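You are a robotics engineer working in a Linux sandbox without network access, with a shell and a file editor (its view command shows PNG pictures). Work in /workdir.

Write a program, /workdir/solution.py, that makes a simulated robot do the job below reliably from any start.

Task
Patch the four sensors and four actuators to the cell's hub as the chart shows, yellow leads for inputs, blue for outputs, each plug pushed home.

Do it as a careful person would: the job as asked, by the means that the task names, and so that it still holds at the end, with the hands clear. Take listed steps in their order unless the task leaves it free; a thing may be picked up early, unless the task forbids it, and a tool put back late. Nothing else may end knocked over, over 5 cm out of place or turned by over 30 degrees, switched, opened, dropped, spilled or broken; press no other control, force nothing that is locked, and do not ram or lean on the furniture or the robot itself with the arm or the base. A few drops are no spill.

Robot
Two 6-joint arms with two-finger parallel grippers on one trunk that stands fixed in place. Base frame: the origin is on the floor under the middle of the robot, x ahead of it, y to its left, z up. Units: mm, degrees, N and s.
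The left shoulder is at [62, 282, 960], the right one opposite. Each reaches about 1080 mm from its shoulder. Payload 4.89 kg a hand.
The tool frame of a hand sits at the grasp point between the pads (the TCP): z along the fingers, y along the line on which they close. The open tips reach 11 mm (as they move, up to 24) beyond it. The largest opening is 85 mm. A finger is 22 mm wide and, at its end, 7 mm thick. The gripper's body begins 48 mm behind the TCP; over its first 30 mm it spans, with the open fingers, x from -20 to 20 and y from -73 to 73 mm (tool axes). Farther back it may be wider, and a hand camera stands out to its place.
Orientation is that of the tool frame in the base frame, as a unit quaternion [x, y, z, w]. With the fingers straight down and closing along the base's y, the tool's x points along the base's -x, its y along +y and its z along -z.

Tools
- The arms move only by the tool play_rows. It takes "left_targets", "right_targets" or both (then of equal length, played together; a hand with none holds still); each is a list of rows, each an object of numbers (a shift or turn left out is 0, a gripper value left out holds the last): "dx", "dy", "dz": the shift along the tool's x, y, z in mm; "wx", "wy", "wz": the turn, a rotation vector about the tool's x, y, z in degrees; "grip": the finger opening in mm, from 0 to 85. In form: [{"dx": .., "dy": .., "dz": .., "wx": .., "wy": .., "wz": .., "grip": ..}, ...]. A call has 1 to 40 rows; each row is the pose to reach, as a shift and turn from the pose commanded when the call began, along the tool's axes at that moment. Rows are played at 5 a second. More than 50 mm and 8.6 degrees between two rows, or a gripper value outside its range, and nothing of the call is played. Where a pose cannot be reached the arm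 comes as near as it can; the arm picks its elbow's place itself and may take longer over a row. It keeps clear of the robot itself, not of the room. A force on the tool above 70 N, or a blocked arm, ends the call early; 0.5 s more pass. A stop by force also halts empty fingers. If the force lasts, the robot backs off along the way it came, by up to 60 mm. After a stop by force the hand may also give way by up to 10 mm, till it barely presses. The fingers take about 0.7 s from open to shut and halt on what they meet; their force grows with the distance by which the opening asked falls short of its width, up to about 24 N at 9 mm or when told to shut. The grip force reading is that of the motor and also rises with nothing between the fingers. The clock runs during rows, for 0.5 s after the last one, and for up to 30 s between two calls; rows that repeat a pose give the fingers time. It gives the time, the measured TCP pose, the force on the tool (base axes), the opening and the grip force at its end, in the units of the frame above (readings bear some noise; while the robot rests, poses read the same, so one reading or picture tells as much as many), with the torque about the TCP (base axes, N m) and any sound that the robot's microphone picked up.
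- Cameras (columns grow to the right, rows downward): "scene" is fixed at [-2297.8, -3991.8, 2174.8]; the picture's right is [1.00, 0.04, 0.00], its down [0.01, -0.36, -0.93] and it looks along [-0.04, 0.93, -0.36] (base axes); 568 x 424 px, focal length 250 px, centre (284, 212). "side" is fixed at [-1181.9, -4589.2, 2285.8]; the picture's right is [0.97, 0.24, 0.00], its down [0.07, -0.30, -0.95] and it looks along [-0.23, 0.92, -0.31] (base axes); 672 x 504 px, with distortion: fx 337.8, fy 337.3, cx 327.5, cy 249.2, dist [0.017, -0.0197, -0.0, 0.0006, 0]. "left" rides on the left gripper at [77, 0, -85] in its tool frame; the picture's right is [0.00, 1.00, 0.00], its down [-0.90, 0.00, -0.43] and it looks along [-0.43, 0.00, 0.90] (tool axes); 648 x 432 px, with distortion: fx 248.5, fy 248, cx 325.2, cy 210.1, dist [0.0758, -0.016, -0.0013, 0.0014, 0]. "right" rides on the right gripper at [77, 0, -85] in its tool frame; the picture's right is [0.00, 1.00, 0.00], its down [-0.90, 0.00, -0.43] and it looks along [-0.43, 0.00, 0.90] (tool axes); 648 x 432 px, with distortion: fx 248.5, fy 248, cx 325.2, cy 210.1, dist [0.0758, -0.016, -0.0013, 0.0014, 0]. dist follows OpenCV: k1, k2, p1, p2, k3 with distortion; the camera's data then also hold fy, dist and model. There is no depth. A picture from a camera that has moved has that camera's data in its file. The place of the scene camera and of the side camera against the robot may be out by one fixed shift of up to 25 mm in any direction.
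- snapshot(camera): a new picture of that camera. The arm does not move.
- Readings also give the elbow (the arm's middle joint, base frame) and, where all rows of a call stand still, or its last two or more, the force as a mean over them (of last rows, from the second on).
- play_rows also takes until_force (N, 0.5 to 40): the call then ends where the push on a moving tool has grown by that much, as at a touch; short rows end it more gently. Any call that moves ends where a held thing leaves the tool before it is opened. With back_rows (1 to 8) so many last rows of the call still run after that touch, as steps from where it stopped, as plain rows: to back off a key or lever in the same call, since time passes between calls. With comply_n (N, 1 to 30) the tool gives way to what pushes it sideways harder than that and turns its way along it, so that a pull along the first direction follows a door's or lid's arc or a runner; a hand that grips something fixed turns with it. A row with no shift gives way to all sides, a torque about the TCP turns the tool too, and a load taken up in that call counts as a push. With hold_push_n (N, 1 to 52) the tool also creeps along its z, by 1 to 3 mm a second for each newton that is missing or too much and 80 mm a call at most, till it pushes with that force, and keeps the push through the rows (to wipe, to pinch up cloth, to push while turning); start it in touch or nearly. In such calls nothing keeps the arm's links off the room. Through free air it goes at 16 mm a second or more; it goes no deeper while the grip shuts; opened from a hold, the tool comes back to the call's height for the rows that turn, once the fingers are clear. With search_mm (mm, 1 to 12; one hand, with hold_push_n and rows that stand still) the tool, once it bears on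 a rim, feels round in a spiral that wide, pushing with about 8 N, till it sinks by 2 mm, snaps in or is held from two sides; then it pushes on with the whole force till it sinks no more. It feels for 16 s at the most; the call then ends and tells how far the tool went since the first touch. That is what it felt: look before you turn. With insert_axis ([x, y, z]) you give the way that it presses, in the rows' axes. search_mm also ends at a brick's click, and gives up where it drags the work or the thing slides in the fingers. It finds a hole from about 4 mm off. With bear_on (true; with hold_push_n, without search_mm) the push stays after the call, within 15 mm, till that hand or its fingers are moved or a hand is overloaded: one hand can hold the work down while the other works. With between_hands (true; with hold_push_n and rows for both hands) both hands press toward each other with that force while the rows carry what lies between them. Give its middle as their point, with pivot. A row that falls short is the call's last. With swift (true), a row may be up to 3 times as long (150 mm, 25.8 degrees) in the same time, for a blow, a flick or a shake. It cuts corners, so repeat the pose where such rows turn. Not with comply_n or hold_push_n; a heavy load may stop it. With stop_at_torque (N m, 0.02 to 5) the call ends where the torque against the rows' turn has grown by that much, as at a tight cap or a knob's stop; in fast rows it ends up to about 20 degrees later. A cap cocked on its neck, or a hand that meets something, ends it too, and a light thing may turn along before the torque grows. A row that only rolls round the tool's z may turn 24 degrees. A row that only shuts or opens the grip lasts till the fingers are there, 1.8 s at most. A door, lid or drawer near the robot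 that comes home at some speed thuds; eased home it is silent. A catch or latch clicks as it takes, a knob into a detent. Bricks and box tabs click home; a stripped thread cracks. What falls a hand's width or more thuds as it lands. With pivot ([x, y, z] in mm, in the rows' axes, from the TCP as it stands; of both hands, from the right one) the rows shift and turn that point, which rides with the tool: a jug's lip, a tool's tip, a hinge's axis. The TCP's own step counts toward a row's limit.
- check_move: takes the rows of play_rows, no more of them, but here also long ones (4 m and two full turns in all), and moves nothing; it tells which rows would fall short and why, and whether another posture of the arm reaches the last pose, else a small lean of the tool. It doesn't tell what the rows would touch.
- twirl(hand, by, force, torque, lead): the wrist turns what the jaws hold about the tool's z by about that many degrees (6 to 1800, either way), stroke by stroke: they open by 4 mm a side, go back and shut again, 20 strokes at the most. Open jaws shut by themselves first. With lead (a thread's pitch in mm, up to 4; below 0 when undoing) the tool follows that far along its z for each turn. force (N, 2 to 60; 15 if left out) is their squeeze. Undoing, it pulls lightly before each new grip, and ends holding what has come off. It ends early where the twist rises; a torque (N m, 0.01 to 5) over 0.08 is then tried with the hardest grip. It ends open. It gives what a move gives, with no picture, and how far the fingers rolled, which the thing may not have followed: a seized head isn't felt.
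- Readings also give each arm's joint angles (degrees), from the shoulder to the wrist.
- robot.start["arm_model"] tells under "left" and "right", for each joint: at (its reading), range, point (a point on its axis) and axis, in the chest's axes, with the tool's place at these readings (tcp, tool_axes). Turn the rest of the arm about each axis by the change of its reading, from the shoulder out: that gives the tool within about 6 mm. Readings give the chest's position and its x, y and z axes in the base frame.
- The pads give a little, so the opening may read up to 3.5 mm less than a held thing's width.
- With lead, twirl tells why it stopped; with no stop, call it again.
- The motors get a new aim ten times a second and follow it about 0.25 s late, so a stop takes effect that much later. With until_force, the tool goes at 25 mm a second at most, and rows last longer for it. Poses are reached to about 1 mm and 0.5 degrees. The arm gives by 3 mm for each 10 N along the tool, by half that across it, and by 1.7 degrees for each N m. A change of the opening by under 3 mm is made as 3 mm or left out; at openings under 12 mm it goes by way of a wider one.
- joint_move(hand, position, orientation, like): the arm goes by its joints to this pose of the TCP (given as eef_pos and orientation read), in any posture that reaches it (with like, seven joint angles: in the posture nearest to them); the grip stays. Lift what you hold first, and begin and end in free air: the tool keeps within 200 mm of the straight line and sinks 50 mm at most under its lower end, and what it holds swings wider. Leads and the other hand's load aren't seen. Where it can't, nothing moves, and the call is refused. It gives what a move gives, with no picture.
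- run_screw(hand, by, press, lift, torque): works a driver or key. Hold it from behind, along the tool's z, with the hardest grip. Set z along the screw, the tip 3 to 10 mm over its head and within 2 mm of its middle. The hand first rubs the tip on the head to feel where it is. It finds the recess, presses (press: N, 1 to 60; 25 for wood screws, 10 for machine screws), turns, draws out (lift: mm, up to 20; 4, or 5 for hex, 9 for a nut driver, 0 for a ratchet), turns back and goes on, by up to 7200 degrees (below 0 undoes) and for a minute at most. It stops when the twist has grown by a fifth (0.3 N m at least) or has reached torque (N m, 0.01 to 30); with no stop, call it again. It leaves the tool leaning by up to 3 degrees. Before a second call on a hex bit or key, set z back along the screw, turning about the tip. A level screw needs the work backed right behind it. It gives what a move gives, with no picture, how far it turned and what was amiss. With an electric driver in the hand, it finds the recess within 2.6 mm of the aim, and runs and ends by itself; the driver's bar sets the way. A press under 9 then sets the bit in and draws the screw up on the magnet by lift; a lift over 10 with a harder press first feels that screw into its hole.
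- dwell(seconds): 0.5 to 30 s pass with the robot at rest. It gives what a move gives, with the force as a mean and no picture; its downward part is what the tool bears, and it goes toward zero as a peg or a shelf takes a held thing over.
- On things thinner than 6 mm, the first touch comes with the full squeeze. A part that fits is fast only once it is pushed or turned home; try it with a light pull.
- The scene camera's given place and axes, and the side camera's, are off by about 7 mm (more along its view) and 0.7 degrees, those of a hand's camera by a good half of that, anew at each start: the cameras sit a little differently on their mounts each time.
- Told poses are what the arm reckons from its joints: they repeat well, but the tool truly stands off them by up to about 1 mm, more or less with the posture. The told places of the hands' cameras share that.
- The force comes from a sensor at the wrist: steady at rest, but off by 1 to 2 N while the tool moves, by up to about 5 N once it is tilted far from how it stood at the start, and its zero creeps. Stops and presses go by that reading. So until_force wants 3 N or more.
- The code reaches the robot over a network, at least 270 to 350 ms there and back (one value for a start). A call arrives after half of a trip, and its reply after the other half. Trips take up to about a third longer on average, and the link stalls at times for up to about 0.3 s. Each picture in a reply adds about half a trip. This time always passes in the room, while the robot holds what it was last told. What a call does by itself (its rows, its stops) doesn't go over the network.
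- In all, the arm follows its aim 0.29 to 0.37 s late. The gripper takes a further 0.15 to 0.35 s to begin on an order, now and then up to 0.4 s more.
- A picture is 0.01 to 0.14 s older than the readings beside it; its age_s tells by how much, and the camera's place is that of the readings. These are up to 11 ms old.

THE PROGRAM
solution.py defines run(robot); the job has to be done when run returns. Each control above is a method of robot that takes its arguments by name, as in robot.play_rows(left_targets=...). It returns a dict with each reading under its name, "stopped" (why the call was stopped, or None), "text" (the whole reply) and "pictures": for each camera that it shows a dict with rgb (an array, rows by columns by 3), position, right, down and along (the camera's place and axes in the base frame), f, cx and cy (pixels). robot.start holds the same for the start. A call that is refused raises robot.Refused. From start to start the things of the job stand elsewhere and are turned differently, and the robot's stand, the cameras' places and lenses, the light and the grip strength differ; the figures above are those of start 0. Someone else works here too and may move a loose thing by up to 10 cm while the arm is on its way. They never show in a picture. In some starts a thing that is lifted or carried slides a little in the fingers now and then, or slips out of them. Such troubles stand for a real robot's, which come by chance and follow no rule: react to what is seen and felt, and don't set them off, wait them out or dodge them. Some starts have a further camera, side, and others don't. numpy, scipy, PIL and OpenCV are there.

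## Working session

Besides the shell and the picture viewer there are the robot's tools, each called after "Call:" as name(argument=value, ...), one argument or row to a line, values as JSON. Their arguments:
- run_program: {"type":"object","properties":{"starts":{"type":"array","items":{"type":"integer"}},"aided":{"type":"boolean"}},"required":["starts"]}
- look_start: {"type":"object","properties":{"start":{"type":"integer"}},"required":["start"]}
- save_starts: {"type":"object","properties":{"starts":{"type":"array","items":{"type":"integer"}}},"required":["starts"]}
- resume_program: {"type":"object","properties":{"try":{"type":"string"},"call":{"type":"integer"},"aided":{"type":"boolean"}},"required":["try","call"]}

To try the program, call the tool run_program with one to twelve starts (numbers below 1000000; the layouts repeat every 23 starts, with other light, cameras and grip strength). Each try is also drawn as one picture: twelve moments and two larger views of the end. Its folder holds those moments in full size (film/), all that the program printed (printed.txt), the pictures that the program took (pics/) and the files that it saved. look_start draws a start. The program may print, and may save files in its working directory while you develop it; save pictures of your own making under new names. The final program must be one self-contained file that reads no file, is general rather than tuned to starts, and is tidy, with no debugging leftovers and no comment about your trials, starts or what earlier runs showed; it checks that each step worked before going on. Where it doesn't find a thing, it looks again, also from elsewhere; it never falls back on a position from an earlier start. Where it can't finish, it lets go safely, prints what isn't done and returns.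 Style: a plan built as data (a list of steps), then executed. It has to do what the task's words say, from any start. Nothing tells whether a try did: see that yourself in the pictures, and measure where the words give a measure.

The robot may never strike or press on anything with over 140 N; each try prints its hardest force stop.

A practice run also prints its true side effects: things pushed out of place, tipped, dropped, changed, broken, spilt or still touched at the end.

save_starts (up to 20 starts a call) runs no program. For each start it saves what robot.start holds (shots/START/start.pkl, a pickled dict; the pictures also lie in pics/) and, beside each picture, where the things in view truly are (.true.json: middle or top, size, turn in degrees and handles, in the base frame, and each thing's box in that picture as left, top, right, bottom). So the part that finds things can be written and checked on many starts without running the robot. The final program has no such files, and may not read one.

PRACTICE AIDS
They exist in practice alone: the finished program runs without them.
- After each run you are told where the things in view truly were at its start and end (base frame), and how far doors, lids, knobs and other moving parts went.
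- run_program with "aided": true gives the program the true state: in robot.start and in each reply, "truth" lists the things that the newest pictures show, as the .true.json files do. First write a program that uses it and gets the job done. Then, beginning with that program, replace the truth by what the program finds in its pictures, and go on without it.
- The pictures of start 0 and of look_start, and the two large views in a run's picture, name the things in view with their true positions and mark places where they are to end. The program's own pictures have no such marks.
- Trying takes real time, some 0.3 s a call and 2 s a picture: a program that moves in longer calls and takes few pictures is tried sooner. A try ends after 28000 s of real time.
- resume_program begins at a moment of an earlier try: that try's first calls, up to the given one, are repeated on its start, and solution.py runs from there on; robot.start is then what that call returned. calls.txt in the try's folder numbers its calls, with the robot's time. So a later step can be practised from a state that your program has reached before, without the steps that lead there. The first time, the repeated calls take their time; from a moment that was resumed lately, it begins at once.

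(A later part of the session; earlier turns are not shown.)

```bash
cd /workdir/dev; cat src/70_job.py
```

```text
# ---------------------------------------------------------------- the job

HANGING_HEIGHT = 850.0
SEATED_HEIGHT = COLLAR[1]
PIN_LENGTH = PIN[1] - PIN[0]
# Views as (camera's place, target, heading of the fingers); y and the heading count toward the hand's own side.
BOARD_VIEWS = [((-220, 0, 290), (30, 0, 0), 0), ((-200, -70, 150), (70, 20, 0), 20), ((-150, 0, 95), (100, 0, 0), 0),
               ((-130, 150, 130), (30, -60, 0), -50), ((-50, 70, 210), (-40, -20, 0), -85)]
CHART_VIEWS = [((20, 0, 230), (330, 0, 120), 0), ((-30, 40, 200), (330, 0, 130), 0),
               ((20, -60, 230), (330, -60, 120), 0), ((20, 80, 230), (330, 80, 120), 0),
               ((-100, 0, 260), (330, 0, 150), 0)]
LEAD_VIEWS = [((-130, 280, 270), (-40, 280, -38), 0), ((-10, 280, 270), (120, 280, -38), 0),
              ((-130, 460, 270), (0, 460, -38), 0), ((-130, 70, 290), (-30, 70, 0), 0),
              ((-220, 200, 270), (-170, 200, -38), 0), ((30, 320, 200), (230, 320, -38), 0)]
CHECK_VIEWS = [((-30, 290, 130), (0, 40, 0), -85), ((-130, 240, 140), (10, 40, 0), -55),
               ((40, 270, 150), (10, 40, 0), -95), ((-240, 70, 150), (0, 50, 0), -5)]
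# The hand-over keeps the cord nearly straight, so that no loop can catch on a gripper. Each stage gives the
# holder's place from the hanging spot and the giver's place from the holder, as (toward the giver, up).
HAND_OVER = [((-40, 40), (170, 170)), ((-60, 130), (225, 0)), ((-50, 190), (174, -121)), ((-40, 220), (110, -180))]
# Each try at a hanging plug turns the view and swings the holder by so many degrees, and raises it so far.
CATCH_TRIES = [(0, 0, 0), (0, 0, 0), (10, 0, 100), (-10, 55, 100), (0, 55, 100), (10, -30, 100), (0, 25, 100),
               (-10, 0, 0)]
# The way of a hand that lays a lead down, as (ahead of the board's middle, above the bench).
LAYING = [(85, 300), (85, 200), (-20, 130), (-80, 35)]
EASY_PICK = 45.0
PROBES = [np.zeros(3)] + [3 * heading(angle) for angle in range(0, 360, 60)]
PUSH = 24.0
ROCKING = (-1.5, -3, -4.5, -6, -6, -4, -2, 0, 2, 4, 4, 2, 0)


@dataclass(order=True)
class Pick:
    """A way to take a lying plug."""
    cost: float
    hand: Hand = field(compare=False)
    views: list = field(compare=False)
    plug: Plug = field(compare=False)
    grasp: Pose = field(compare=False)
    width: float = field(compare=False)


class Job:
    """The steps of the job. Each does nothing if its end is already reached, and raises Trouble if it fails."""

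    def __init__(self, robot):
        self.rig = Rig(robot)
        self.board = None
        self.wiring = {}
        self.seated = set()
        self.missed = []
        self.hanging_side = 1

    # ------------------------------------------------------------ places and ways

    def view_pose(self, hand, view, shift=0.0):
        place, target, turned = view
        middle = np.array([825.0, 0.0, BENCH_GUESS + JACK_HEIGHT]) if self.board is None else self.board.position
        mirror = [1, hand.side, 1]
        return looking(middle + np.multiply(place, mirror) + shift * LEFT, middle + np.multiply(target, mirror),
                       hand.side * turned)

    def hanging_spot(self, side):
        """Where a lead's free plug is to hang: over the bench, beside the board and in reach of both hands."""
        outward = min(side * self.board.position[1] + 280, 370)
        return np.array([self.board.position[0] - 105 - max(outward - 330, 0) / 2, side * outward, HANGING_HEIGHT])

    def is_over_board(self, point):
        return abs(self.board.local(point)[1]) < 195

    def hand_for(self, jack):
        """The hand on a device's own side serves it; the other one reaches over to the hub."""
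        colour = JACK_COLOURS[jack]
        return self.rig.on_side(SIDES[colour] if jack in DEVICES[colour] else -SIDES[colour])

    def jack_azimuth(self, jack):
        return 180 - self.hand_for(jack).side * (65 if jack in DEVICES[JACK_COLOURS[jack]] else 5)

    def seated_plug(self, hand, jack):
        return Plug(hand.board.world(JACKS[jack]) + SEATED_HEIGHT * UP, -UP)

    def over_jack(self, jack, height):
        """The pose that holds the plug for this jack so high over its place in it."""
        hand = self.hand_for(jack)
        return presenting(hand.plug, self.seated_plug(hand, jack).at(-height), self.jack_azimuth(jack))

    def holders(self):
        return [hand for hand in self.rig.hands if hand.plug]

    def park(self, *hands):
        paths = {hand: [hand.above(hand.pose), holding([540, hand.side * 400, 1030], 180, 10)]
                 for hand in hands}
        paths = {hand: path for hand, path in paths.items() if distance(hand.pose.position, path[1].position) > 20}
        if paths:
            self.rig.move(paths, grip=WIDE_OPEN)

    @staticmethod
    def travel(hand, goal, **options):
        """Goes up, across above the cords on the board, and down to the goal."""
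        hand.move(hand.above(hand.pose), hand.above(goal), goal, **options)

    # ------------------------------------------------------------ getting to know the cell

    def survey(self, hand):
        """Finds the board, and from its jacks how the hand's camera sits."""
        self.park(self.rig.other(hand))
        for shift in (0, 150, -150):
            if self.board is None:
                self.board = find_board(hand.look_from(self.view_pose(hand, BOARD_VIEWS[0], shift), grip=WIDE_OPEN))
        if self.board is None:
            raise Trouble("the board isn't in sight")
        views = [hand.look_from(self.view_pose(hand, view), grip=WIDE_OPEN) for view in BOARD_VIEWS]
        board, mount_error, good = calibrate(views, self.board)
        if not good:
            raise Trouble("the jacks aren't where the board has them")
        self.board, hand.board, hand.mount_error = board, board, mount_error

    def study_chart(self):
        """Reads the chart from place to place, till two readings agree."""
        hand, readings = self.rig.on_side(self.board.position[1] - 20), []
        self.park(self.rig.other(hand))
        for pose in filter(hand.reaches, (self.view_pose(hand, view) for view in CHART_VIEWS)):
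            self.travel(hand, pose, grip=WIDE_OPEN)
            self.wiring = read_chart(hand.look())
            if self.wiring and self.wiring in readings:
                return
            readings.append(self.wiring)
        raise Trouble("the chart can't be read")

    # ------------------------------------------------------------ taking a lead

    def easiest_pick(self, hand, colour, views, plugs):
        """The cheapest way in which the hand can take one of the plugs, or None. What failed before costs more."""
        picks = [Pick(cost + sum(8 * pose.is_near(old, 180) + 8 * pose.is_near(old) for old in self.missed),
                      hand, views, plug, pose, width)
                 for plug in plugs if plug.misfit < GOOD_FIT and abs(plug.axis[2]) < 0.6
                 for cost, pose, width in flat_grasps(colour, plug, plugs, views, hand.board)]
        return next((pick for pick in sorted(picks)
                     if hand.reaches(pick.grasp) and hand.reaches(pick.grasp.shifted(60 * UP))), None)

    def find_lead(self, colour):
        """Looks over the bench, from place to place, till it sees a loose lead that is easy to take."""
        picks = []
        for side, view in product((SIDES[colour], -SIDES[colour]), LEAD_VIEWS):
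            hand = self.rig.on_side(side)
            poses = [self.view_pose(hand, view, shift * side) for shift in (-40, 40)]
            if not all(map(hand.reaches, poses)):
                continue
            self.park(self.rig.other(hand))
            self.travel(hand, poses[0], grip=WIDE_OPEN)
            views = [hand.look(), hand.look_from(poses[1])]
            across = side * (view[1][1] + np.arange(-260, 260, 3))
            region = self.board.position + grid(np.arange(-270, 270, 3), across, np.arange(4, 54, 3) - JACK_HEIGHT)
            plugs = [settled(plug, bench_height(hand.board)) for plug in find_plugs(views, colour, region, LEVEL_AXES)]
            picks += filter(None, [self.easiest_pick(hand, colour, views, plugs)])
            if picks and min(picks).cost < EASY_PICK:
                break
        if not picks:
            raise Trouble(f"no loose {colour} lead is in sight and in reach")
        return min(picks)

    def take_lead(self, jacks):
        """Picks a lead up by one plug, unless one is already in hand or in one of the jacks."""
        if self.holders() or not self.seated.isdisjoint(jacks):
            return
        colour = JACK_COLOURS[jacks[0]]
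        pick = self.find_lead(colour)
        hand, plug = pick.hand, pick.plug
        self.missed.append(pick.grasp)
        self.park(self.rig.other(hand))
        self.travel(hand, pick.grasp.shifted(55 * UP), grip=50)
        close_up = hand.look()
        now = fit_plug([close_up], colour, plug, give=np.array([30, 30, 0.1]), swing=np.array([1, 1, 0.005]))
        if now.misfit > 1.5 * GOOD_FIT or distance(now.centre, plug.centre) > 4 or now.axis @ plug.axis < 0.97:
            raise Trouble("the plug no longer lies where it was seen")
        refined = settled(fit_plug([*pick.views, close_up], colour, plug), bench_height(hand.board))
        grasp = pick.grasp.shifted(refined.centre - plug.centre)
        hand.move(grasp.shifted(22 * UP), stride=12, grip=PICK_OPENING)
        hand.move(grasp, stride=6, until_force=8)
        if distance(hand.pose.position, grasp.position) < 2.2:
            hand.grip(0)
        if not hand.pinches(pick.width):
            hand.grip(CATCH_OPENING)
            hand.move(hand.pose.shifted(60 * UP), stride=20)
            raise Trouble("the fingers didn't get the lead")
        hand.plug, self.hanging_side = now.seen_from(hand.pose), hand.side
        self.missed.pop()

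    @staticmethod
    def hanging_from(hand, point):
        """The pose that holds the hand's plug at the point, with the cord leaving toward the other hand."""
        return holding(point, 180 - hand.side * 90, 0) if hand.holds_flat() else holding(point, 180 - hand.side * 75)

    def hang(self, holder, spot):
        """Lets the lead hang from the holder alone, with its free plug at the spot."""
        giver = self.rig.other(holder)
        inward, upward = (66, 280 - holder.stub()) if holder.holds_flat() else (40, 220)
        goal = self.hanging_from(holder, spot + upward * UP - inward * giver.side * LEFT)
        if giver.plug:
            self.hand_over(giver, holder, spot)
        elif holder.holds_flat() and holder.pose.position[2] < HANGING_HEIGHT:
            self.lift(holder, goal, spot)
        elif distance(holder.pose.position[:2], spot[:2]) > 200 or self.is_over_board(holder.pose.position):
            self.park(giver)
            clear = goal.position[2] + 80
            holder.move(holder.above(holder.pose, clear), holder.above(goal, clear), stride=25)
        if distance(holder.pose.position, goal.position) > 5:
            holder.move(goal, stride=14)

    def lift(self, holder, goal, spot):
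        """Raises a lead from the bench along its own line, so that it doesn't sweep the others."""
        here = holder.pose
        foot = here.position - 90 * holder.plug.carried_by(here).axis
        over = goal.shifted((foot - spot) * [1, 1, 0])
        height = goal.position[2] + 80 * any(map(self.is_over_board, np.linspace(foot, spot, 10)))
        low = holder.above(over.shifted(-130 * UP), 0)
        holder.move(here.shifted(50 * UP), holder.above(here.toward(low, 0.3), low.position[2] - 80), low, stride=30)
        holder.move(holder.above(over, height), holder.above(goal, height), stride=14)

    def hand_over(self, giver, holder, spot):
        """Takes the holder above the giver, which then lets go."""
        away = giver.side * LEFT
        stages = HAND_OVER if giver.pose.position[2] > holder.pose.position[2] + 100 else HAND_OVER[1:]
        span = 1 - giver.stub() / 270 if giver.holds_flat() else 0.87
        places = [(spot + np.dot(own, [away, UP]), span * np.dot(apart, [away, UP])) for own, apart in stages]
        self.rig.move({holder: [self.hanging_from(holder, place) for place, _ in places],
                       giver: [self.hanging_from(giver, place + apart) for place, apart in places]}, stride=25)
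        giver.grip(50)
        giver.move(giver.pose.shifted(50 * away + 40 * UP))

    def shake_loose(self, holder):
        """Tips the holder over, so that a cord that lies on it slides off."""
        here = holder.pose
        tipped = holding(here.position + 30 * UP, 180 - holder.side * 90, -50)
        while not holder.reaches(tipped) and distance(tipped.position, here.position) > 5:
            tipped = here.toward(tipped, 0.85)
        holder.move(tipped)
        self.rig.wait(1.0)
        holder.move(here)

    def catch(self, jack, jacks):
        """Takes the plug for this jack upright, as it hangs from the other hand."""
        hand, colour = self.hand_for(jack), JACK_COLOURS[jack]
        holder, home = self.rig.other(hand), self.hanging_spot(self.hanging_side)
        if hand.ready or holder.plug is None or not self.seated.isdisjoint(jacks):
            return
        self.hang(holder, home)
        hung, free_end, seen = holder.pose, holder.pose.local(home), False
        for attempt, (aside, swing, rise) in enumerate(CATCH_TRIES):
            spot = home + rise * UP
            swung = Pose.placing(free_end, spot, turn(holder.side * swing * UP) @ hung.axes)
            if attempt and not holder.reaches(swung):
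                continue
            azimuth = 180 - hand.side * (aside + (70 if hand.side == self.hanging_side else 45))
            first, second = (holding(spot + 70 * heading(azimuth + turned) + 45 * UP, azimuth + turned)
                             for turned in (hand.side * 25, -hand.side * 25))
            if attempt == 2 and not seen:
                self.park(hand)
                self.shake_loose(holder)
            if distance(hand.pose.position, first.position) > 250:
                self.travel(hand, first, grip=WIDE_OPEN)
            else:
                hand.move(backed(hand.pose, 35), first, grip=WIDE_OPEN)
            if not holder.pose.is_near(swung):
                holder.move(swung, stride=4)
            if attempt:
                self.rig.wait(1.5)
            views = [hand.look(), hand.look_from(second)]
            if holder.plug is None:
                raise Trouble("the lead slipped out of the fingers")
            span = np.arange(-70, 71, 2.5)
            found = find_plugs(views, colour, spot + grid(span, span, span), HANGING_AXES)
            if found:
                seen = True
                plug = min(found, key=lambda plug: distance(plug.centre, spot) + 200 * plug.misfit)
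                azimuth = catching_azimuth(hand, plug, azimuth)
                if azimuth is None:
                    free_end = holder.pose.local(plug.centre)
                elif self.take_hanging(hand, colour, plug, views, azimuth):
                    return
        self.lay_down()
        raise Trouble("no plug hung still where it could be taken")

    def take_hanging(self, hand, colour, plug, views, azimuth):
        """Looks at the plug from close by and grips it if it hangs still; tells whether it did."""
        grasp = upright_grasp(plug, azimuth)
        hand.move(backed(grasp, 65), backed(grasp, 35), stride=25, grip=CATCH_OPENING)
        views = [*views, hand.look()]
        plug = fit_plug(views, colour, plug)
        if plug.misfit > GOOD_FIT or unrest(views[-1], hand.look(), colour, plug) > 0.15:
            return False
        self.close_on(hand, colour, sharpened(views, plug), azimuth)
        return True

    def close_on(self, hand, colour, plug, azimuth):
        """Grips an upright plug and notes how it sits in the fingers."""
        hand.move(upright_grasp(plug, azimuth), stride=15)
        hand.grip(0)
        if hand.pinches(2 * PLUG_RADIUS):
            held = plug.seen_from(hand.pose)
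            held = Plug(held.centre * [1, 0, 1], unit(held.axis * [1, 0, 1]))
            slide = body_end(hand.look(), colour, held.carried_by(hand.pose))
            if slide is not None and abs(slide) < 2:
                hand.plug, hand.ready, hand.slid = Plug(held.at(slide), held.axis), True, slide
                return
        self.let_go(hand)
        raise Trouble("the fingers didn't get the plug")

    @staticmethod
    def still_ready(hand, colour):
        """Notes how far the plug has slid in the fingers, and tells whether it can still be pushed home."""
        if hand.ready:
            slide = body_end(hand.look(), colour, hand.plug.carried_by(hand.pose))
            hand.ready = slide is not None and -3.5 < hand.slid + slide < 5.5
            if hand.ready:
                hand.plug, hand.slid = Plug(hand.plug.at(slide), hand.plug.axis), hand.slid + slide
        return hand.ready

    def lay_down(self):
        """Lays the lead in hand out straight on the bench, on its holder's side of the board."""
        holder = max(self.rig.hands, key=lambda hand: (hand.plug is not None, hand.side * self.hanging_side))
        spot = self.hanging_spot(holder.side)
        if len(self.holders()) == 2:
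            self.hang(holder, spot)
        self.park(self.rig.other(holder))
        self.hang(holder, spot)
        beside = self.board.position * [1, 0, 1] + spot * LEFT - JACK_HEIGHT * UP
        holder.move(*(holding(beside + [ahead, 0, height], 180) for ahead, height in LAYING), stride=25)
        holder.grip(50)
        self.park(holder)

    # ------------------------------------------------------------ plugging in

    def carry(self, jacks):
        """Brings both plugs over their jacks, the second one a little aside."""
        if not self.seated.isdisjoint(jacks):
            return
        (port, device), colour = jacks, JACK_COLOURS[jacks[0]]
        first, second = map(self.hand_for, jacks)
        if not (first.ready and second.ready):
            raise Trouble("the plugs aren't both in hand")
        gap = JACKS[device][0] - JACKS[port][0]
        aside = second.side * 40 * LEFT + (np.clip(gap, -90, 90) - gap) * AHEAD
        goals = {first: self.over_jack(port, 35), second: self.over_jack(device, 75).shifted(aside)}
        middle, paths = (first.pose.position + second.pose.position) / 2, {}
        for hand, goal in goals.items():
            level = Pose(middle + hand.side * 97 * LEFT, hand.pose.axes).at_height(TRAVEL_HEIGHT)
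            paths[hand] = [hand.pose.toward(level, 0.5).shifted(hand.side * 20 * LEFT), level,
                           hand.above(goal), goal]
        self.rig.move(paths, stride=30)
        if not all([self.still_ready(hand, colour) for hand in goals]):
            raise Trouble("a plug has moved in the fingers")

    def plug_in(self, jack):
        """Pushes a plug home in the jack."""
        hand, colour = self.hand_for(jack), JACK_COLOURS[jack]
        if jack in self.seated:
            return
        for _ in range(3):
            if hand.ready:
                hand.move(self.over_jack(jack, 30), stride=20)
            if not self.still_ready(hand, colour):
                break
            if self.push_home(hand, self.over_jack(jack, 0)):
                self.seated.add(jack)
                return
        hand.ready = False
        raise Trouble(f"the plug didn't go home in {jack}")

    @staticmethod
    def find_hole(hand, home):
        """Sets the pin down gently, at the jack's middle and then round it; tells whether it has sunk in."""
        for aside in PROBES:
            hand.move(home.shifted(aside + (PIN_LENGTH + 3) * UP), stride=10)
            hand.press(8, comply_n=1)
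            if hand.pose.position[2] < home.position[2] + PIN_LENGTH - 2.5:
                return True
            hand.move(hand.pose.shifted(9 * UP))
        return False

    def push_home(self, hand, home):
        """Presses the plug in, rocking it if it sticks, and eases off; tells whether it snapped in."""
        self.rig.heard("snap")
        if not self.find_hole(hand, home):
            return False
        hand.press(PUSH, comply_n=1)
        snapped = self.rig.heard("snap")
        if not snapped:
            hand.press(PUSH, ROCKING, pivot=hand.plug.at(COLLAR[1] + PIN_LENGTH / 2).tolist())
            snapped = self.rig.heard("snap")
        hand.press(1, comply_n=1)
        return snapped

    @staticmethod
    def let_go(hand):
        """Opens just enough for an upright plug, and backs away from it and its cord."""
        hand.grip(24)
        back = backed(hand.pose, 25).shifted(20 * UP)
        hand.move(back, back.shifted(-60 * back.axes[:, 2]), stride=15)

    def leave(self, jack):
        """Takes the hand away from the plug that it has seated."""
        hand = self.hand_for(jack)
        if hand.plug:
            self.let_go(hand)
        self.park(hand)

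    def confirm(self, jacks):
        """Makes sure that both plugs are still in, if one was heard to come out."""
        if self.rig.heard("pop"):
            self.inspect()
        if not self.seated.issuperset(jacks):
            raise Trouble("a plug has come out again")

    def inspect(self):
        """Looks at every seated plug, and forgets those that aren't home."""
        doubtful = set(self.seated)
        for hand in self.rig.hands:
            for pose in filter(hand.reaches, (self.view_pose(hand, view) for view in CHECK_VIEWS)):
                if any(SIDES[JACK_COLOURS[jack]] == hand.side for jack in doubtful):
                    self.park(self.rig.other(hand))
                    self.travel(hand, pose, grip=WIDE_OPEN)
                    view = hand.look()
                    doubtful = {jack for jack in doubtful
                                if not stands_at(view, JACK_COLOURS[jack], self.seated_plug(hand, jack))}
        self.seated -= doubtful

    # ------------------------------------------------------------ after trouble

    def unplug(self, jacks):
        """Makes ready for a new try: draws a single seated plug out again if its partner can't follow it."""
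        for jack, empty in permutations(jacks):
            if jack in self.seated and empty not in self.seated and not self.hand_for(empty).ready:
                self.pull_out(jack, empty)
        if self.seated.isdisjoint(jacks):
            self.rise()

    def pull_out(self, jack, empty):
        """Takes the plug out of the jack, while its partner is kept near the empty one."""
        hand, other, colour = self.hand_for(jack), self.hand_for(empty), JACK_COLOURS[jack]
        plug, azimuth = self.seated_plug(hand, jack), self.jack_azimuth(jack)
        if other.plug:
            other.move(self.over_jack(empty, 75).shifted(other.side * 30 * LEFT), stride=20)
        else:
            self.park(other)
        grasp = upright_grasp(plug, azimuth)
        self.travel(hand, grasp.shifted(-60 * grasp.axes[:, 2]), grip=PASS_OPENING)
        self.close_on(hand, colour, plug, azimuth)
        hand.move(hand.pose.shifted(25 * UP), stride=4)
        self.seated.remove(jack)
        self.still_ready(hand, colour)

    def rise(self):
        """Lifts what the hands hold over the board clear of it."""
        low = [hand for hand in self.holders() if self.is_over_board(hand.pose.position)]
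        if low:
            self.rig.move({hand: [hand.above(hand.pose)] for hand in low}, stride=25)

    def give_up(self, jacks):
        """Leaves the lead on the bench, or on the board if one of its plugs is in."""
        if self.holders() and self.seated.isdisjoint(jacks):
            self.rise()
            self.lay_down()
        for hand in self.holders():
            self.let_go(hand)
        self.park(*self.rig.hands)
```

```bash
cd /workdir/dev; cat src/80_plan.py devlog.py x1.py; cat b12.py; cat sum2.sh
```

```text
# ---------------------------------------------------------------- the plan

@dataclass
class Task:
    """Steps, each an action with its arguments. After trouble they are taken again from the first;
    if the tries run out, the fallback steps follow."""
    name: str
    steps: list
    tries: int
    fallback: list = ()


def opening_plan(job):
    return [*(Task(f"find the board with the {hand.name} hand", [(job.survey, hand)], 3) for hand in job.rig.hands),
            Task("read the chart", [(job.study_chart,)], 2)]


def patching_plan(job):
    """A task for each lead, from the hub's far row to its near one, so that no cord is in the way."""
    plan = []
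    for row, colour in product(range(4), SIDES):
        jacks = port, device = PORTS[colour][row], job.wiring[PORTS[colour][row]]
        steps = [(job.unplug, jacks), (job.take_lead, jacks),
                 *((job.catch, jack, jacks) for jack in (port, device, port)), (job.carry, jacks),
                 (job.plug_in, port), (job.leave, port), (job.plug_in, device), (job.leave, device),
                 (job.confirm, jacks)]
        plan.append(Task(f"patch {device} to {port}", steps, 12, [(job.give_up, jacks)]))
    return [*plan, Task("inspect the board", [(job.inspect,)], 2)]


def take_steps(name, steps):
    try:
        for action, *arguments in steps:
            action(*arguments)
    except Trouble as trouble:
        print(f"{name}: {trouble}")
        return False
    return True


def execute(task):
    if any(take_steps(task.name, task.steps) for _ in range(task.tries)):
        return True
    any(take_steps(task.name, task.fallback) for _ in range(3))
    return False


def run(robot):
    job = Job(robot)
    if all(map(execute, opening_plan(job))):
        for task in patching_plan(job):
            execute(task)
    execute(Task("clear the hands", [(job.park, *job.rig.hands)], 3))
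    missing = [jack for jack in JACKS if jack not in job.seated]
    print(f"Not done: no plug is home in {', '.join(missing)}." if missing else "All eight leads are patched.")


# ======== development only
import pickle as _pk, time as _tm, traceback as _tb
np.set_printoptions(precision=1, suppress=True, linewidth=200)
_L = []
def _log(*a):
    with open('dev.log', 'a') as f: print(f'[{_S["n"]} {_S["t"]:.0f}]', *a, file=f)
_S = {'n': 0, 't': 0, 'truth': None}
class _Proxy:
    def __init__(s, r): s._r = r; s.start = r.start; s.Refused = r.Refused
    def __getattr__(s, k):
        f = getattr(s._r, k)
        def g(**kw):
            rep = f(**kw); _S['n'] += 1; _S['t'] = rep.get('time_s', _S['t']); _S['truth'] = rep.get('truth')
            _L.append((_S['n'], k, kw, {a: b for a, b in rep.items() if a != 'pictures'},
                       {c: {a: b for a, b in p.items() if a != 'rgb'} for c, p in rep.get('pictures', {}).items()}))
            if k != 'snapshot':
                extra = [l for l in rep['text'].split('\n') if l and not l.startswith(('left_', 'right_', 'time_s', 'chest', 'truth', 'stopped', 'left joints', 'right joints'))]
                if rep['stopped'] or 'hold_push_n' in kw or any(w in l for l in extra for w in ('heard', 'short', 'reach')):
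                    _log('   ', k, [h for h in kw if 'targets' not in h], str(rep['stopped']).replace('; the commanded pose is now the measured one', ''), ' | '.join(extra)[:330],
                         *[(h, rep[h + '_eef_pos'], rep[h + '_contact_force'], rep[h + '_grip_width']) for h in ('left', 'right') if h + '_targets' in kw])
            return rep
        return g
def _fmt(x):
    if isinstance(x, Hand): return x.name
    if isinstance(x, Plug): return f'P{x.centre}{(x.axis*100).round()}m{x.misfit:.2f}'
    if isinstance(x, Pose): return f'Pose{x.position}r{x.roll:.0f}'
    if isinstance(x, (tuple, list)): return '(' + ','.join(map(_fmt, x)) + ')'
    if isinstance(x, Pick): return f'cost {x.cost:.0f} '+_fmt((x.hand, x.plug, x.grasp, x.grasp.axes[:, 2], x.width))
    if isinstance(x, View): return 'V'
    if isinstance(x, np.ndarray): return str(x) if x.size < 8 else 'arr'
    if isinstance(x, float): return f'{x:.2f}'
    return str(x)
def _wrapm(name):
    f = getattr(Job, name)
    def g(self, *a, **k):
        _log(name, _fmt(a))
        try: r = f(self, *a, **k)
        except Trouble as e: _log('TROUBLE', name, e); raise
        if r is not None: _log('  ->', name, _fmt(r))
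        return r
    setattr(Job, name, g)
def _wrapf(name, args=False):
    f = globals()[name]
    def g(*a, **k):
        r = f(*a, **k); _log('  ', name, _fmt(r)); return r
    globals()[name] = g
for _n in ('find_lead', 'hang', 'close_on', 'push_home', 'shake_loose', 'lay_down', 'give_up', 'inspect'): _wrapm(_n)
for _n in ('find_plugs', 'body_end', 'read_chart', 'unrest'): _wrapf(_n)
_sr = Job.still_ready
def _still(hand, colour):
    r = _sr(hand, colour)
    t = [t for t in _S['truth'] or [] if 'plug' in t['name'] and distance(t['centre'], hand.pose.position) < 45]
    if hand.plug: _log('   ready', hand.name, r, hand.opening, [(hand.pose.local(x['centre']) - hand.plug.at(4.5), x['tilt']) for x in t])
    return r
Job.still_ready = staticmethod(_still)
_ts = take_steps
def take_steps(name, steps):
    import io, contextlib
    b = io.StringIO(); n = _S['n']
    with contextlib.redirect_stdout(b): r = _ts(name, steps)
    if _S['n'] != n: _log('== TASK', name, r, b.getvalue().strip())
    _S['tr'] = _S.get('tr', 0) + (not r)
    if _S['tr'] > 20 or _S['t'] > 2600: raise RuntimeError('too long')
    return r
_init = Job.__init__
def _i(self, r): _init(self, r); _S['job'] = self
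Job.__init__ = _i
_run = run
def run(robot):
    try: _run(_Proxy(robot))
    except Exception: _log(_tb.format_exc()); print(_tb.format_exc()[-200:])
    j = _S['job']
    print('seated', len(j.seated), 't', _S['t'], 'troubles', _S.get('tr'))
    _pk.dump((_L, {h.name: h.mount_error for h in j.rig.hands}, {h.name: h.board and (h.board.position, h.board.axes) for h in j.rig.hands}), open('log.pkl', 'wb'))

NTRIAL = 40
def _experiment(robot):
    job = Job(robot); rng = np.random.default_rng(int(robot.start['left_eef_pos'][0] * 10))
    all(map(execute, opening_plan(job)))
    plan = patching_plan(job); execute(plan[0])
    jacks = plan[0].steps[0][1]; out = []
    def tru(hand):
        t = [t for t in _S['truth'] or [] if 'plug' in t['name'] and distance(t['centre'], hand.pose.position) < 45]
        return t[0] if t else None
    cur = {}
    op = Hand.press
    def press(hand, force, *a, **k):
        op(hand, force, *a, **k)
        what = 'ease' if force == 1 else 'prob' if force == 8 else 'sear' if 'search_mm' in k else 'rock' if a else 'push'
        cur['rec']['steps'].append((what, 'snap' in hand.rig.sounds, (hand.pose.position - cur['home'].position) @ frame(UP, heading(az)), turn_between(cur['home'].axes, hand.pose.axes), _S['t'] - t0, tru(hand), hand.force))
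    Hand.press = press
    for jack in jacks:
        hand, colour = job.hand_for(jack), JACK_COLOURS[jack]
        plug, az = job.seated_plug(hand, jack), job.jack_azimuth(jack)
        grasp = upright_grasp(plug, az)
        job.travel(hand, grasp.shifted(-60 * grasp.axes[:, 2]), grip=PASS_OPENING)
        for k in range(NTRIAL // 2):
            tilt = rng.normal() * 3; lat = np.r_[rng.normal(size=2) * 1.3, 0]
            ax = turn(tilt * grasp.axes[:, 1]) @ plug.axis
            believed = Plug(plug.at(14) - 14 * ax, ax)
            job.close_on(hand, colour, believed, az)
            hand.move(hand.pose.shifted(25 * UP), stride=4); t0 = _S['t']
            cur['rec'] = rec = dict(jack=jack, name='new', tilt=tilt, lat=lat @ frame(UP, heading(az)), steps=[])
            for again in range(5):
                hand.move(job.over_jack(jack, 30), stride=20)
                sl = body_end(hand.look(), colour, hand.plug.carried_by(hand.pose)); hand.plug = Plug(hand.plug.at(sl or 0), hand.plug.axis)
                cur['home'] = job.over_jack(jack, 0)
                ok = job.push_home(hand, cur['home'].shifted(lat * (again < 3)))
                if ok: break
            rec['n'] = again; out.append(rec); _pk.dump(out, open('trials.pkl', 'wb'))
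            if not ok: return print('stuck', k)
            z = hand.pose.position.copy(); hand.grip(24); rec['drop'] = hand.pose.position - z
            hand.move(grasp, stride=10)
        job.let_go(hand); job.park(hand)
def run(robot):
    try: _experiment(_Proxy(robot))
    except Exception: print(_tb.format_exc()[-100:]); _log(_tb.format_exc())
import pickle,glob,sys,numpy as np,collections
np.set_printoptions(precision=1,suppress=True,linewidth=200)
C=collections.Counter();D=[];F=[]
for f in sorted(glob.glob(f'/workdir/runs/{sys.argv[1]}_*/trials.pkl')):
    for r in pickle.load(open(f,'rb')):
        s=r['steps']; key=' '.join(x[0]+('+' if x[1] else '') for x in s); C[key]+=1
        if 'drop' in r: D.append(r['drop']); F.append(s[-1][6])
        if r['n']>0: print(f[-14:-11],r['jack'][:2],f"tilt {r['tilt']:.1f}",r['lat'][:2],'|',*[f"{x[0][:4]}{'+' if x[1] else '-'}{x[2]}w{x[3][1]:.0f}"+(f"T{x[5]['tilt']:.0f}" if x[5] else '') for x in s[:9] if x[0]!='ease'])
for k,v in C.most_common(): print(v,k)
print(np.percentile(D,[0,50,100],axis=0),np.percentile(F,[0,50,100],axis=0))
Z=[round(x[2][2],1) for f in glob.glob(f'/workdir/runs/{sys.argv[1]}_*/trials.pkl') for r in pickle.load(open(f,'rb')) for x in r['steps'] if x[0]=='prob']
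print(np.histogram(Z,np.arange(-2,12)))
#!/bin/bash
for d in /workdir/runs/$1_start*; do echo "== $(basename $d)"; grep -E "TASK patch|FAULT [a-z_]+$|left the tool|out of reach|heard: (crack|pop)|shake|lay_down|Error|forearm|give_up" $d/dev.log | sed -E 's/== TASK patch (.*) False [^:]*: /FAIL /; s/== TASK patch //; s/; the commanded pose.*//; s/ +/ /g' | cut -c1-${2:-110} | awk '{k=$0; sub(/^\[[0-9 ]*\]/,"",k); if(k!=p)printf "%s%s\n", (c?" x"c+1"\n":""), $0; if(k==p)c++; else c=0; p=k}'; done
```

```bash
cd /workdir/dev; cat src/30_view.py src/40_board.py src/45_chart.py
```

```text
# ---------------------------------------------------------------- pictures

def tint(rgb, colour):
    """How much each pixel has the leads' colour, from 0 to 1."""
    red, green, blue = np.moveaxis(rgb.astype(np.float32), -1, 0)
    total = red + green + blue + 30
    if colour == "yellow":
        strength = (np.minimum(red, green) - blue - np.maximum(0, 0.72 * red - green) * 3
                    - np.maximum(0, green - red)) / total
        return np.clip((strength - 0.07) / 0.15, 0, 1)
    return np.clip(((blue - np.maximum(red, green)) / total - 0.07) / 0.10, 0, 1)


class View:
    """A picture of a hand's camera, with the geometry to measure in it."""

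    def __init__(self, picture, mount_error, opening):
        self.rgb = np.ascontiguousarray(picture["rgb"])
        self.focal = np.array([picture["f"], picture.get("fy", picture["f"])], float)
        self.centre = np.array([picture["cx"], picture["cy"]], float)
        self.distortion = np.asarray(picture.get("dist", np.zeros(5)), float)
        self.told = Pose(np.array(picture["position"], float),
                         frame(np.array(picture["along"], float), np.array(picture["right"], float)))
        self.tool = Pose.placing(CAMERA_MOUNT.position, self.told.position, self.told.axes @ CAMERA_MOUNT.axes.T)
        self.opening = opening
        self.tints = {}
        self.correct(mount_error)
        self.clear = self.beside_fingers()

    def correct(self, mount_error):
        self.camera = Pose(self.told.world(mount_error[:3]), self.told.axes @ turn(mount_error[3:]))

    def pixels(self, points):
        """Where points lie in the picture; far outside it for those that the lens doesn't take in."""
        local = self.camera.local(points)
        depth = np.maximum(local[..., 2], 1.0)
        x, y = np.clip(local[..., 0] / depth, -1.8, 1.8), np.clip(local[..., 1] / depth, -1.3, 1.3)
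        k1, k2, p1, p2, k3 = self.distortion
        r2 = x * x + y * y
        gain = 1 + r2 * (k1 + r2 * (k2 + r2 * k3))
        bent = np.stack([x * gain + 2 * p1 * x * y + p2 * (r2 + 2 * x * x),
                         y * gain + p1 * (r2 + 2 * y * y) + 2 * p2 * x * y], -1)
        return np.where(local[..., 2:] > 1.0, bent * self.focal + self.centre, -1e3)

    def scale(self, points):
        """Pixels to a millimetre at these points."""
        return self.focal[0] / np.maximum(self.camera.local(points)[..., 2], 1.0)

    def sample(self, image, points):
        """The image's values where the points lie, zero outside it."""
        spots = self.pixels(points).astype(np.float32)
        flat = spots.reshape(-1, 2)
        padded = np.pad(flat, ((0, 1024 - len(flat) % 1024), (0, 0))).reshape(-1, 1024, 2)
        values = cv2.remap(image, padded, None, cv2.INTER_LINEAR)
        return values.reshape(-1, *image.shape[2:])[:len(flat)].reshape(spots.shape[:-1] + image.shape[2:])

    def tint(self, colour):
        if colour not in self.tints:
            self.tints[colour] = tint(self.rgb, colour)
        return self.tints[colour]

    def beside_fingers(self):
        """1 where the hand's own fingers don't hide the scene, else 0."""
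        clear = np.ones(self.rgb.shape[:2], np.float32)
        for part in finger_parts(self.opening):
            outline = cv2.convexHull(self.pixels(self.tool.world(part)).round().astype(np.int32))
            cv2.fillConvexPoly(clear, outline, 0)
        return cv2.erode(clear, np.ones((3, 3), np.uint8))


def looking(camera_place, target, tool_heading):
    """The tool pose whose camera looks from there at the target, the fingers toward the given heading."""
    along = unit(np.subtract(target, camera_place))
    axes = frame(along, np.cross(UP, heading(tool_heading))) @ CAMERA_MOUNT.axes.T
    return Pose.placing(CAMERA_MOUNT.position, camera_place, axes)


# ---------------------------------------------------------------- the board

# The board's frame lies level with the jacks, amid the four rows of devices.
SENSORS = ["LIGHT BARRIER", "PROXIMITY", "DOOR SWITCH", "PRESSURE"]
ACTUATORS = ["BEACON", "BUZZER", "GRIPPER VALVE", "BELT MOTOR"]
DEVICES = {"yellow": SENSORS, "blue": ACTUATORS}
PORTS = {"yellow": [f"IN {n}" for n in range(1, 5)], "blue": [f"OUT {n}" for n in range(1, 5)]}
SIDES = {"yellow": 1, "blue": -1}
JACKS = {name: np.array([first - pitch * row, SIDES[colour] * offset, 0.0])
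         for names, first, pitch, offset in ((DEVICES, 96, 64, 104), (PORTS, 80, 52, 20))
         for colour in SIDES for row, name in enumerate(names[colour])}
JACK_COLOURS = {name: colour for colour in SIDES for name in DEVICES[colour] + PORTS[colour]}
RING_RADII = (5.8, 9.5)
JACK_HEIGHT = 39.0
BENCH_GUESS = 740.0


def bench_height(board):
    return board.position[2] - JACK_HEIGHT


def ring_template(step):
    span = np.arange(-13, 13.01, step)
    radius = np.linalg.norm(grid(span, span), axis=-1)
    return np.clip(np.minimum(radius - RING_RADII[0], RING_RADII[1] - radius) / 1.5 + 0.5, 0, 1).astype(np.float32)


def ring_matches(view, colour, points, step):
    """How like a jack's ring the picture is round each inner point of a level grid."""
    red, green, blue = np.moveaxis(view.sample(view.rgb, points).astype(np.float32), -1, 0)
    shade = (red + green) / 2 - blue if colour == "yellow" else blue - (red + green) / 2
    shade = np.maximum(shade, 0)
    template = ring_template(step)
    template -= template.mean()
    box = np.ones_like(template)
    mean = cv2.matchTemplate(shade, box, cv2.TM_CCORR) / box.size
    spread = cv2.matchTemplate(shade * shade, box, cv2.TM_CCORR) - box.size * mean * mean
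    floor = box.size * 8.0 ** 2
    return cv2.matchTemplate(shade, template, cv2.TM_CCORR) / np.sqrt((spread + floor) * (template ** 2).sum())


def find_board(view):
    """The board's rough pose from the pattern of its sixteen rings, or None."""
    step, height = 1.0, BENCH_GUESS + JACK_HEIGHT
    points = grid(np.arange(560, 1120, step), np.arange(-480, 480, step), [height])[:, :, 0]
    likeness = {colour: cv2.GaussianBlur(cv2.dilate(ring_matches(view, colour, points, step), np.ones((5, 5))),
                                         (0, 0), 1.5) for colour in SIDES}
    best, pose = 0.0, None
    for yaw in np.arange(-30, 30.1, 1.5):
        axes, total = turn(yaw * UP), 0
        for name, jack in JACKS.items():
            x, y, _ = axes @ jack / step
            image = likeness[JACK_COLOURS[name]]
            total = total + cv2.warpAffine(image, np.float32([[1, 0, -y], [0, 1, -x]]), image.shape[::-1])
        if total.max() > best:
            row, column = np.unravel_index(total.argmax(), total.shape)
            best, pose = total.max(), Pose(points[row, column] + [13, 13, 0], axes)
    return pose if best > 0.35 * len(JACKS) else None


def find_ring(view, colour, guess, reach):
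    """The middle of the ring within reach of the guess, on the guess's level, or None."""
    step = 0.5
    span = np.arange(-13 - reach, 13.01 + reach, step)
    points = guess + grid(span, span, [0])[:, :, 0]
    likeness = ring_matches(view, colour, points, step)
    row, column = np.unravel_index(likeness.argmax(), likeness.shape)
    if likeness.max() < 0.6 or min(row, column) == 0 or max(row, column) == len(likeness) - 1:
        return None
    lines = likeness[row - 1:row + 2, column], likeness[row, column - 1:column + 2]
    fine = [(a - c) / (2 * (a - 2 * b + c)) for a, b, c in lines]
    middle = points[row, column] + [13 + step * fine[0], 13 + step * fine[1], 0]
    rim = middle + np.array([11 * heading(angle) for angle in range(0, 360, 45)])
    return middle if view.sample(view.clear, rim).min() > 0.5 else None


def calibrate(views, board):
    """Fits the board's pose and the camera's place on its mount to the rings in one hand's views.

    Returns the board, the mount's error and whether the fit is a good one."""
    def unpack(values):
        for view in views:
            view.correct(values[4:])
        return Pose(values[:3], turn(values[3] * UP))

    def misfit(values):
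        pose = unpack(values)
        errors = [(view.pixels(pose.world(JACKS[name])) - spot) for view, name, spot in sightings]
        return np.r_[np.ravel(errors), values[4:] / [8, 8, 8, 1, 1, 1]]

    values = np.r_[board.position, turn_between(np.eye(3), board.axes)[2], np.zeros(6)]
    for reach in (16, 5, 3):
        board = unpack(values)
        found = [(view, name, find_ring(view, JACK_COLOURS[name], board.world(jack), reach))
                 for view in views for name, jack in JACKS.items()]
        sightings = [(view, name, view.pixels(middle)) for view, name, middle in found if middle is not None]
        if len(sightings) < 6 * len(views):
            return board, np.zeros(6), False
        fit = least_squares(misfit, values, loss="soft_l1", f_scale=0.5)
        values = fit.x
    return unpack(values), values[4:], np.median(np.abs(fit.fun)) < 0.6



# ---------------------------------------------------------------- the chart

# Each of the chart's cells has a bar in the lead's colour, a device's name over it and a port beside it.
BAR_LENGTH, COLUMN_PITCH, ROW_PITCH = 120, 281, 76
CELL_ORIGIN = (40, 60)
NAME_FIELD, PORT_FIELD = np.s_[17:44, 22:266], np.s_[45:75, 168:271]


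def chart_bars(picture, colour):
    """The two ends of each straight, thin bar of this colour, from the top down."""
    red, _, blue = np.moveaxis(cv2.GaussianBlur(picture.astype(np.float32), (0, 0), 0.8), -1, 0)
    shade = SIDES[colour] * (red - blue) / (red + blue + 30)
    ridges = cv2.morphologyEx(shade, cv2.MORPH_TOPHAT, np.ones((13, 1), np.uint8))
    _, labels, stats, _ = cv2.connectedComponentsWithStats((ridges > 0.08).astype(np.uint8))
    bars = []
    for label in np.flatnonzero(stats[:, cv2.CC_STAT_WIDTH] > 30)[1:]:
        inside = labels == label
        spots = np.argwhere(inside & (ridges > np.percentile(ridges[inside], 90) / 2))[:, ::-1]
        variances, directions = np.linalg.eigh(np.cov(spots.T))
        along = directions[:, 1] * np.sign(directions[0, 1])
        reach = (spots - spots.mean(0)) @ along
        if 35 < np.ptp(reach) < 160 and variances[1] > 50 * variances[0] and abs(along[1]) < 0.5:
            bars.append(spots.mean(0) + np.outer([reach.min(), reach.max()], along))
    return sorted(sorted(bars, key=lambda bar: distance(*bar))[-7:], key=lambda bar: bar[:, 1].mean())


def chart_cells(view):
    """The chart's eight cells, upright and square-on, by colour; None if they aren't in the picture."""
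    lens = np.array([[view.focal[0], 0, view.centre[0]], [0, view.focal[1], view.centre[1]], [0, 0, 1]])
    picture = np.ascontiguousarray(cv2.undistort(view.rgb, lens, view.distortion)[::-1, ::-1])
    places = np.array([[(column * COLUMN_PITCH + end, row * ROW_PITCH) for end in (0, BAR_LENGTH)]
                       for column in range(2) for row in range(4)], float)
    best, flatten = 6.0, None
    for yellow, blue in product(*(combinations(chart_bars(picture, colour), 4) for colour in SIDES)):
        ends = np.reshape(yellow + blue, (-1, 1, 2))
        mapping, _ = cv2.findHomography(ends, places.reshape(-1, 1, 2))
        if mapping is not None:
            error = np.abs(cv2.perspectiveTransform(ends, mapping).ravel() - places.ravel()).max()
            if error < best:
                best, flatten = error, mapping
    if flatten is None:
        return None
    grey = cv2.cvtColor(picture, cv2.COLOR_RGB2GRAY)
    cells = [cv2.warpPerspective(grey, np.array([[1, 0, CELL_ORIGIN[0] - x], [0, 1, CELL_ORIGIN[1] - y], [0, 0, 1]])
                                 @ flatten, (COLUMN_PITCH, 90), flags=cv2.INTER_CUBIC) for x, y in places[:, 0]]
    return dict(zip(SIDES, (cells[:4], cells[4:])))


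def trimmed(ink):
    """The ink's bounding box, scaled to a standard height."""
    rows, columns = np.flatnonzero((ink > 0.6).sum(1) > 1), np.flatnonzero((ink > 0.6).sum(0) > 1)
    if len(rows) < 8 or len(columns) < 4:
        return np.zeros((20, 8), np.float32)
    box = ink[rows[0]:rows[-1] + 1, columns[0]:columns[-1] + 1]
    return cv2.resize(box, (max(4, round(20 * box.shape[1] / box.shape[0])), 20), interpolation=cv2.INTER_AREA)


def printed(field):
    dark, paper = np.percentile(field, [2, 85])
    return trimmed(np.clip((paper - field) / max(paper - dark, 10), 0, 1).astype(np.float32))


def lettered(text, font):
    ink = np.zeros((80, 50 * len(text) + 40), np.uint8)
    cv2.putText(ink, text, (15, 60), font, 2, 255, 6)
    return trimmed(ink.astype(np.float32) / 255)


def last_glyph(ink):
    gaps = np.flatnonzero(ink[:, :-8].max(0) < 0.4)
    return ink[:, gaps[-1] + 1:] if len(gaps) else ink


def unlikeness(ink, model):
    """How much two pieces of lettering differ when their columns may shift a little against each other."""
    ink = cv2.GaussianBlur(ink, (0, 0), 1.0)
    model = cv2.GaussianBlur(cv2.resize(model, ink.shape[::-1], interpolation=cv2.INTER_AREA), (0, 0), 1.0)
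    costs = ((ink.T[:, None] - model.T[None]) ** 2).mean(-1)
    total = np.r_[0.0, np.full(len(costs), np.inf)]
    for row in costs:
        total = np.r_[np.inf, row + np.minimum(total[:-1], np.minimum(total[1:], np.r_[np.inf, total[:-2]]) + 0.04)]
    return total[-1] / len(costs)


def assign(inks, texts):
    """The text that each ink shows, every text being used once; None if that isn't plain."""
    models = [[lettered(text, font) for font in (cv2.FONT_HERSHEY_SIMPLEX, cv2.FONT_HERSHEY_COMPLEX)]
              for text in texts]
    costs = np.array([[min(unlikeness(ink, model) for model in faces) for faces in models] for ink in inks])
    (best, order), (second, _) = sorted((costs[range(4), order].sum(), order) for order in permutations(range(4)))[:2]
    return [texts[index] for index in order] if second > 1.12 * best else None


def read_chart(view):
    """Which device the chart gives to each port; None if it can't be read in this view."""
    cells, wiring = chart_cells(view), {}
    if cells is None:
        return None
    for colour in SIDES:
        devices = assign([printed(cell[NAME_FIELD]) for cell in cells[colour]], DEVICES[colour])
        numbers = assign([last_glyph(printed(cell[PORT_FIELD])) for cell in cells[colour]], "1234")
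        if devices is None or numbers is None:
            return None
        wiring.update({PORTS[colour][int(number) - 1]: device for device, number in zip(devices, numbers)})
    return wiring
```

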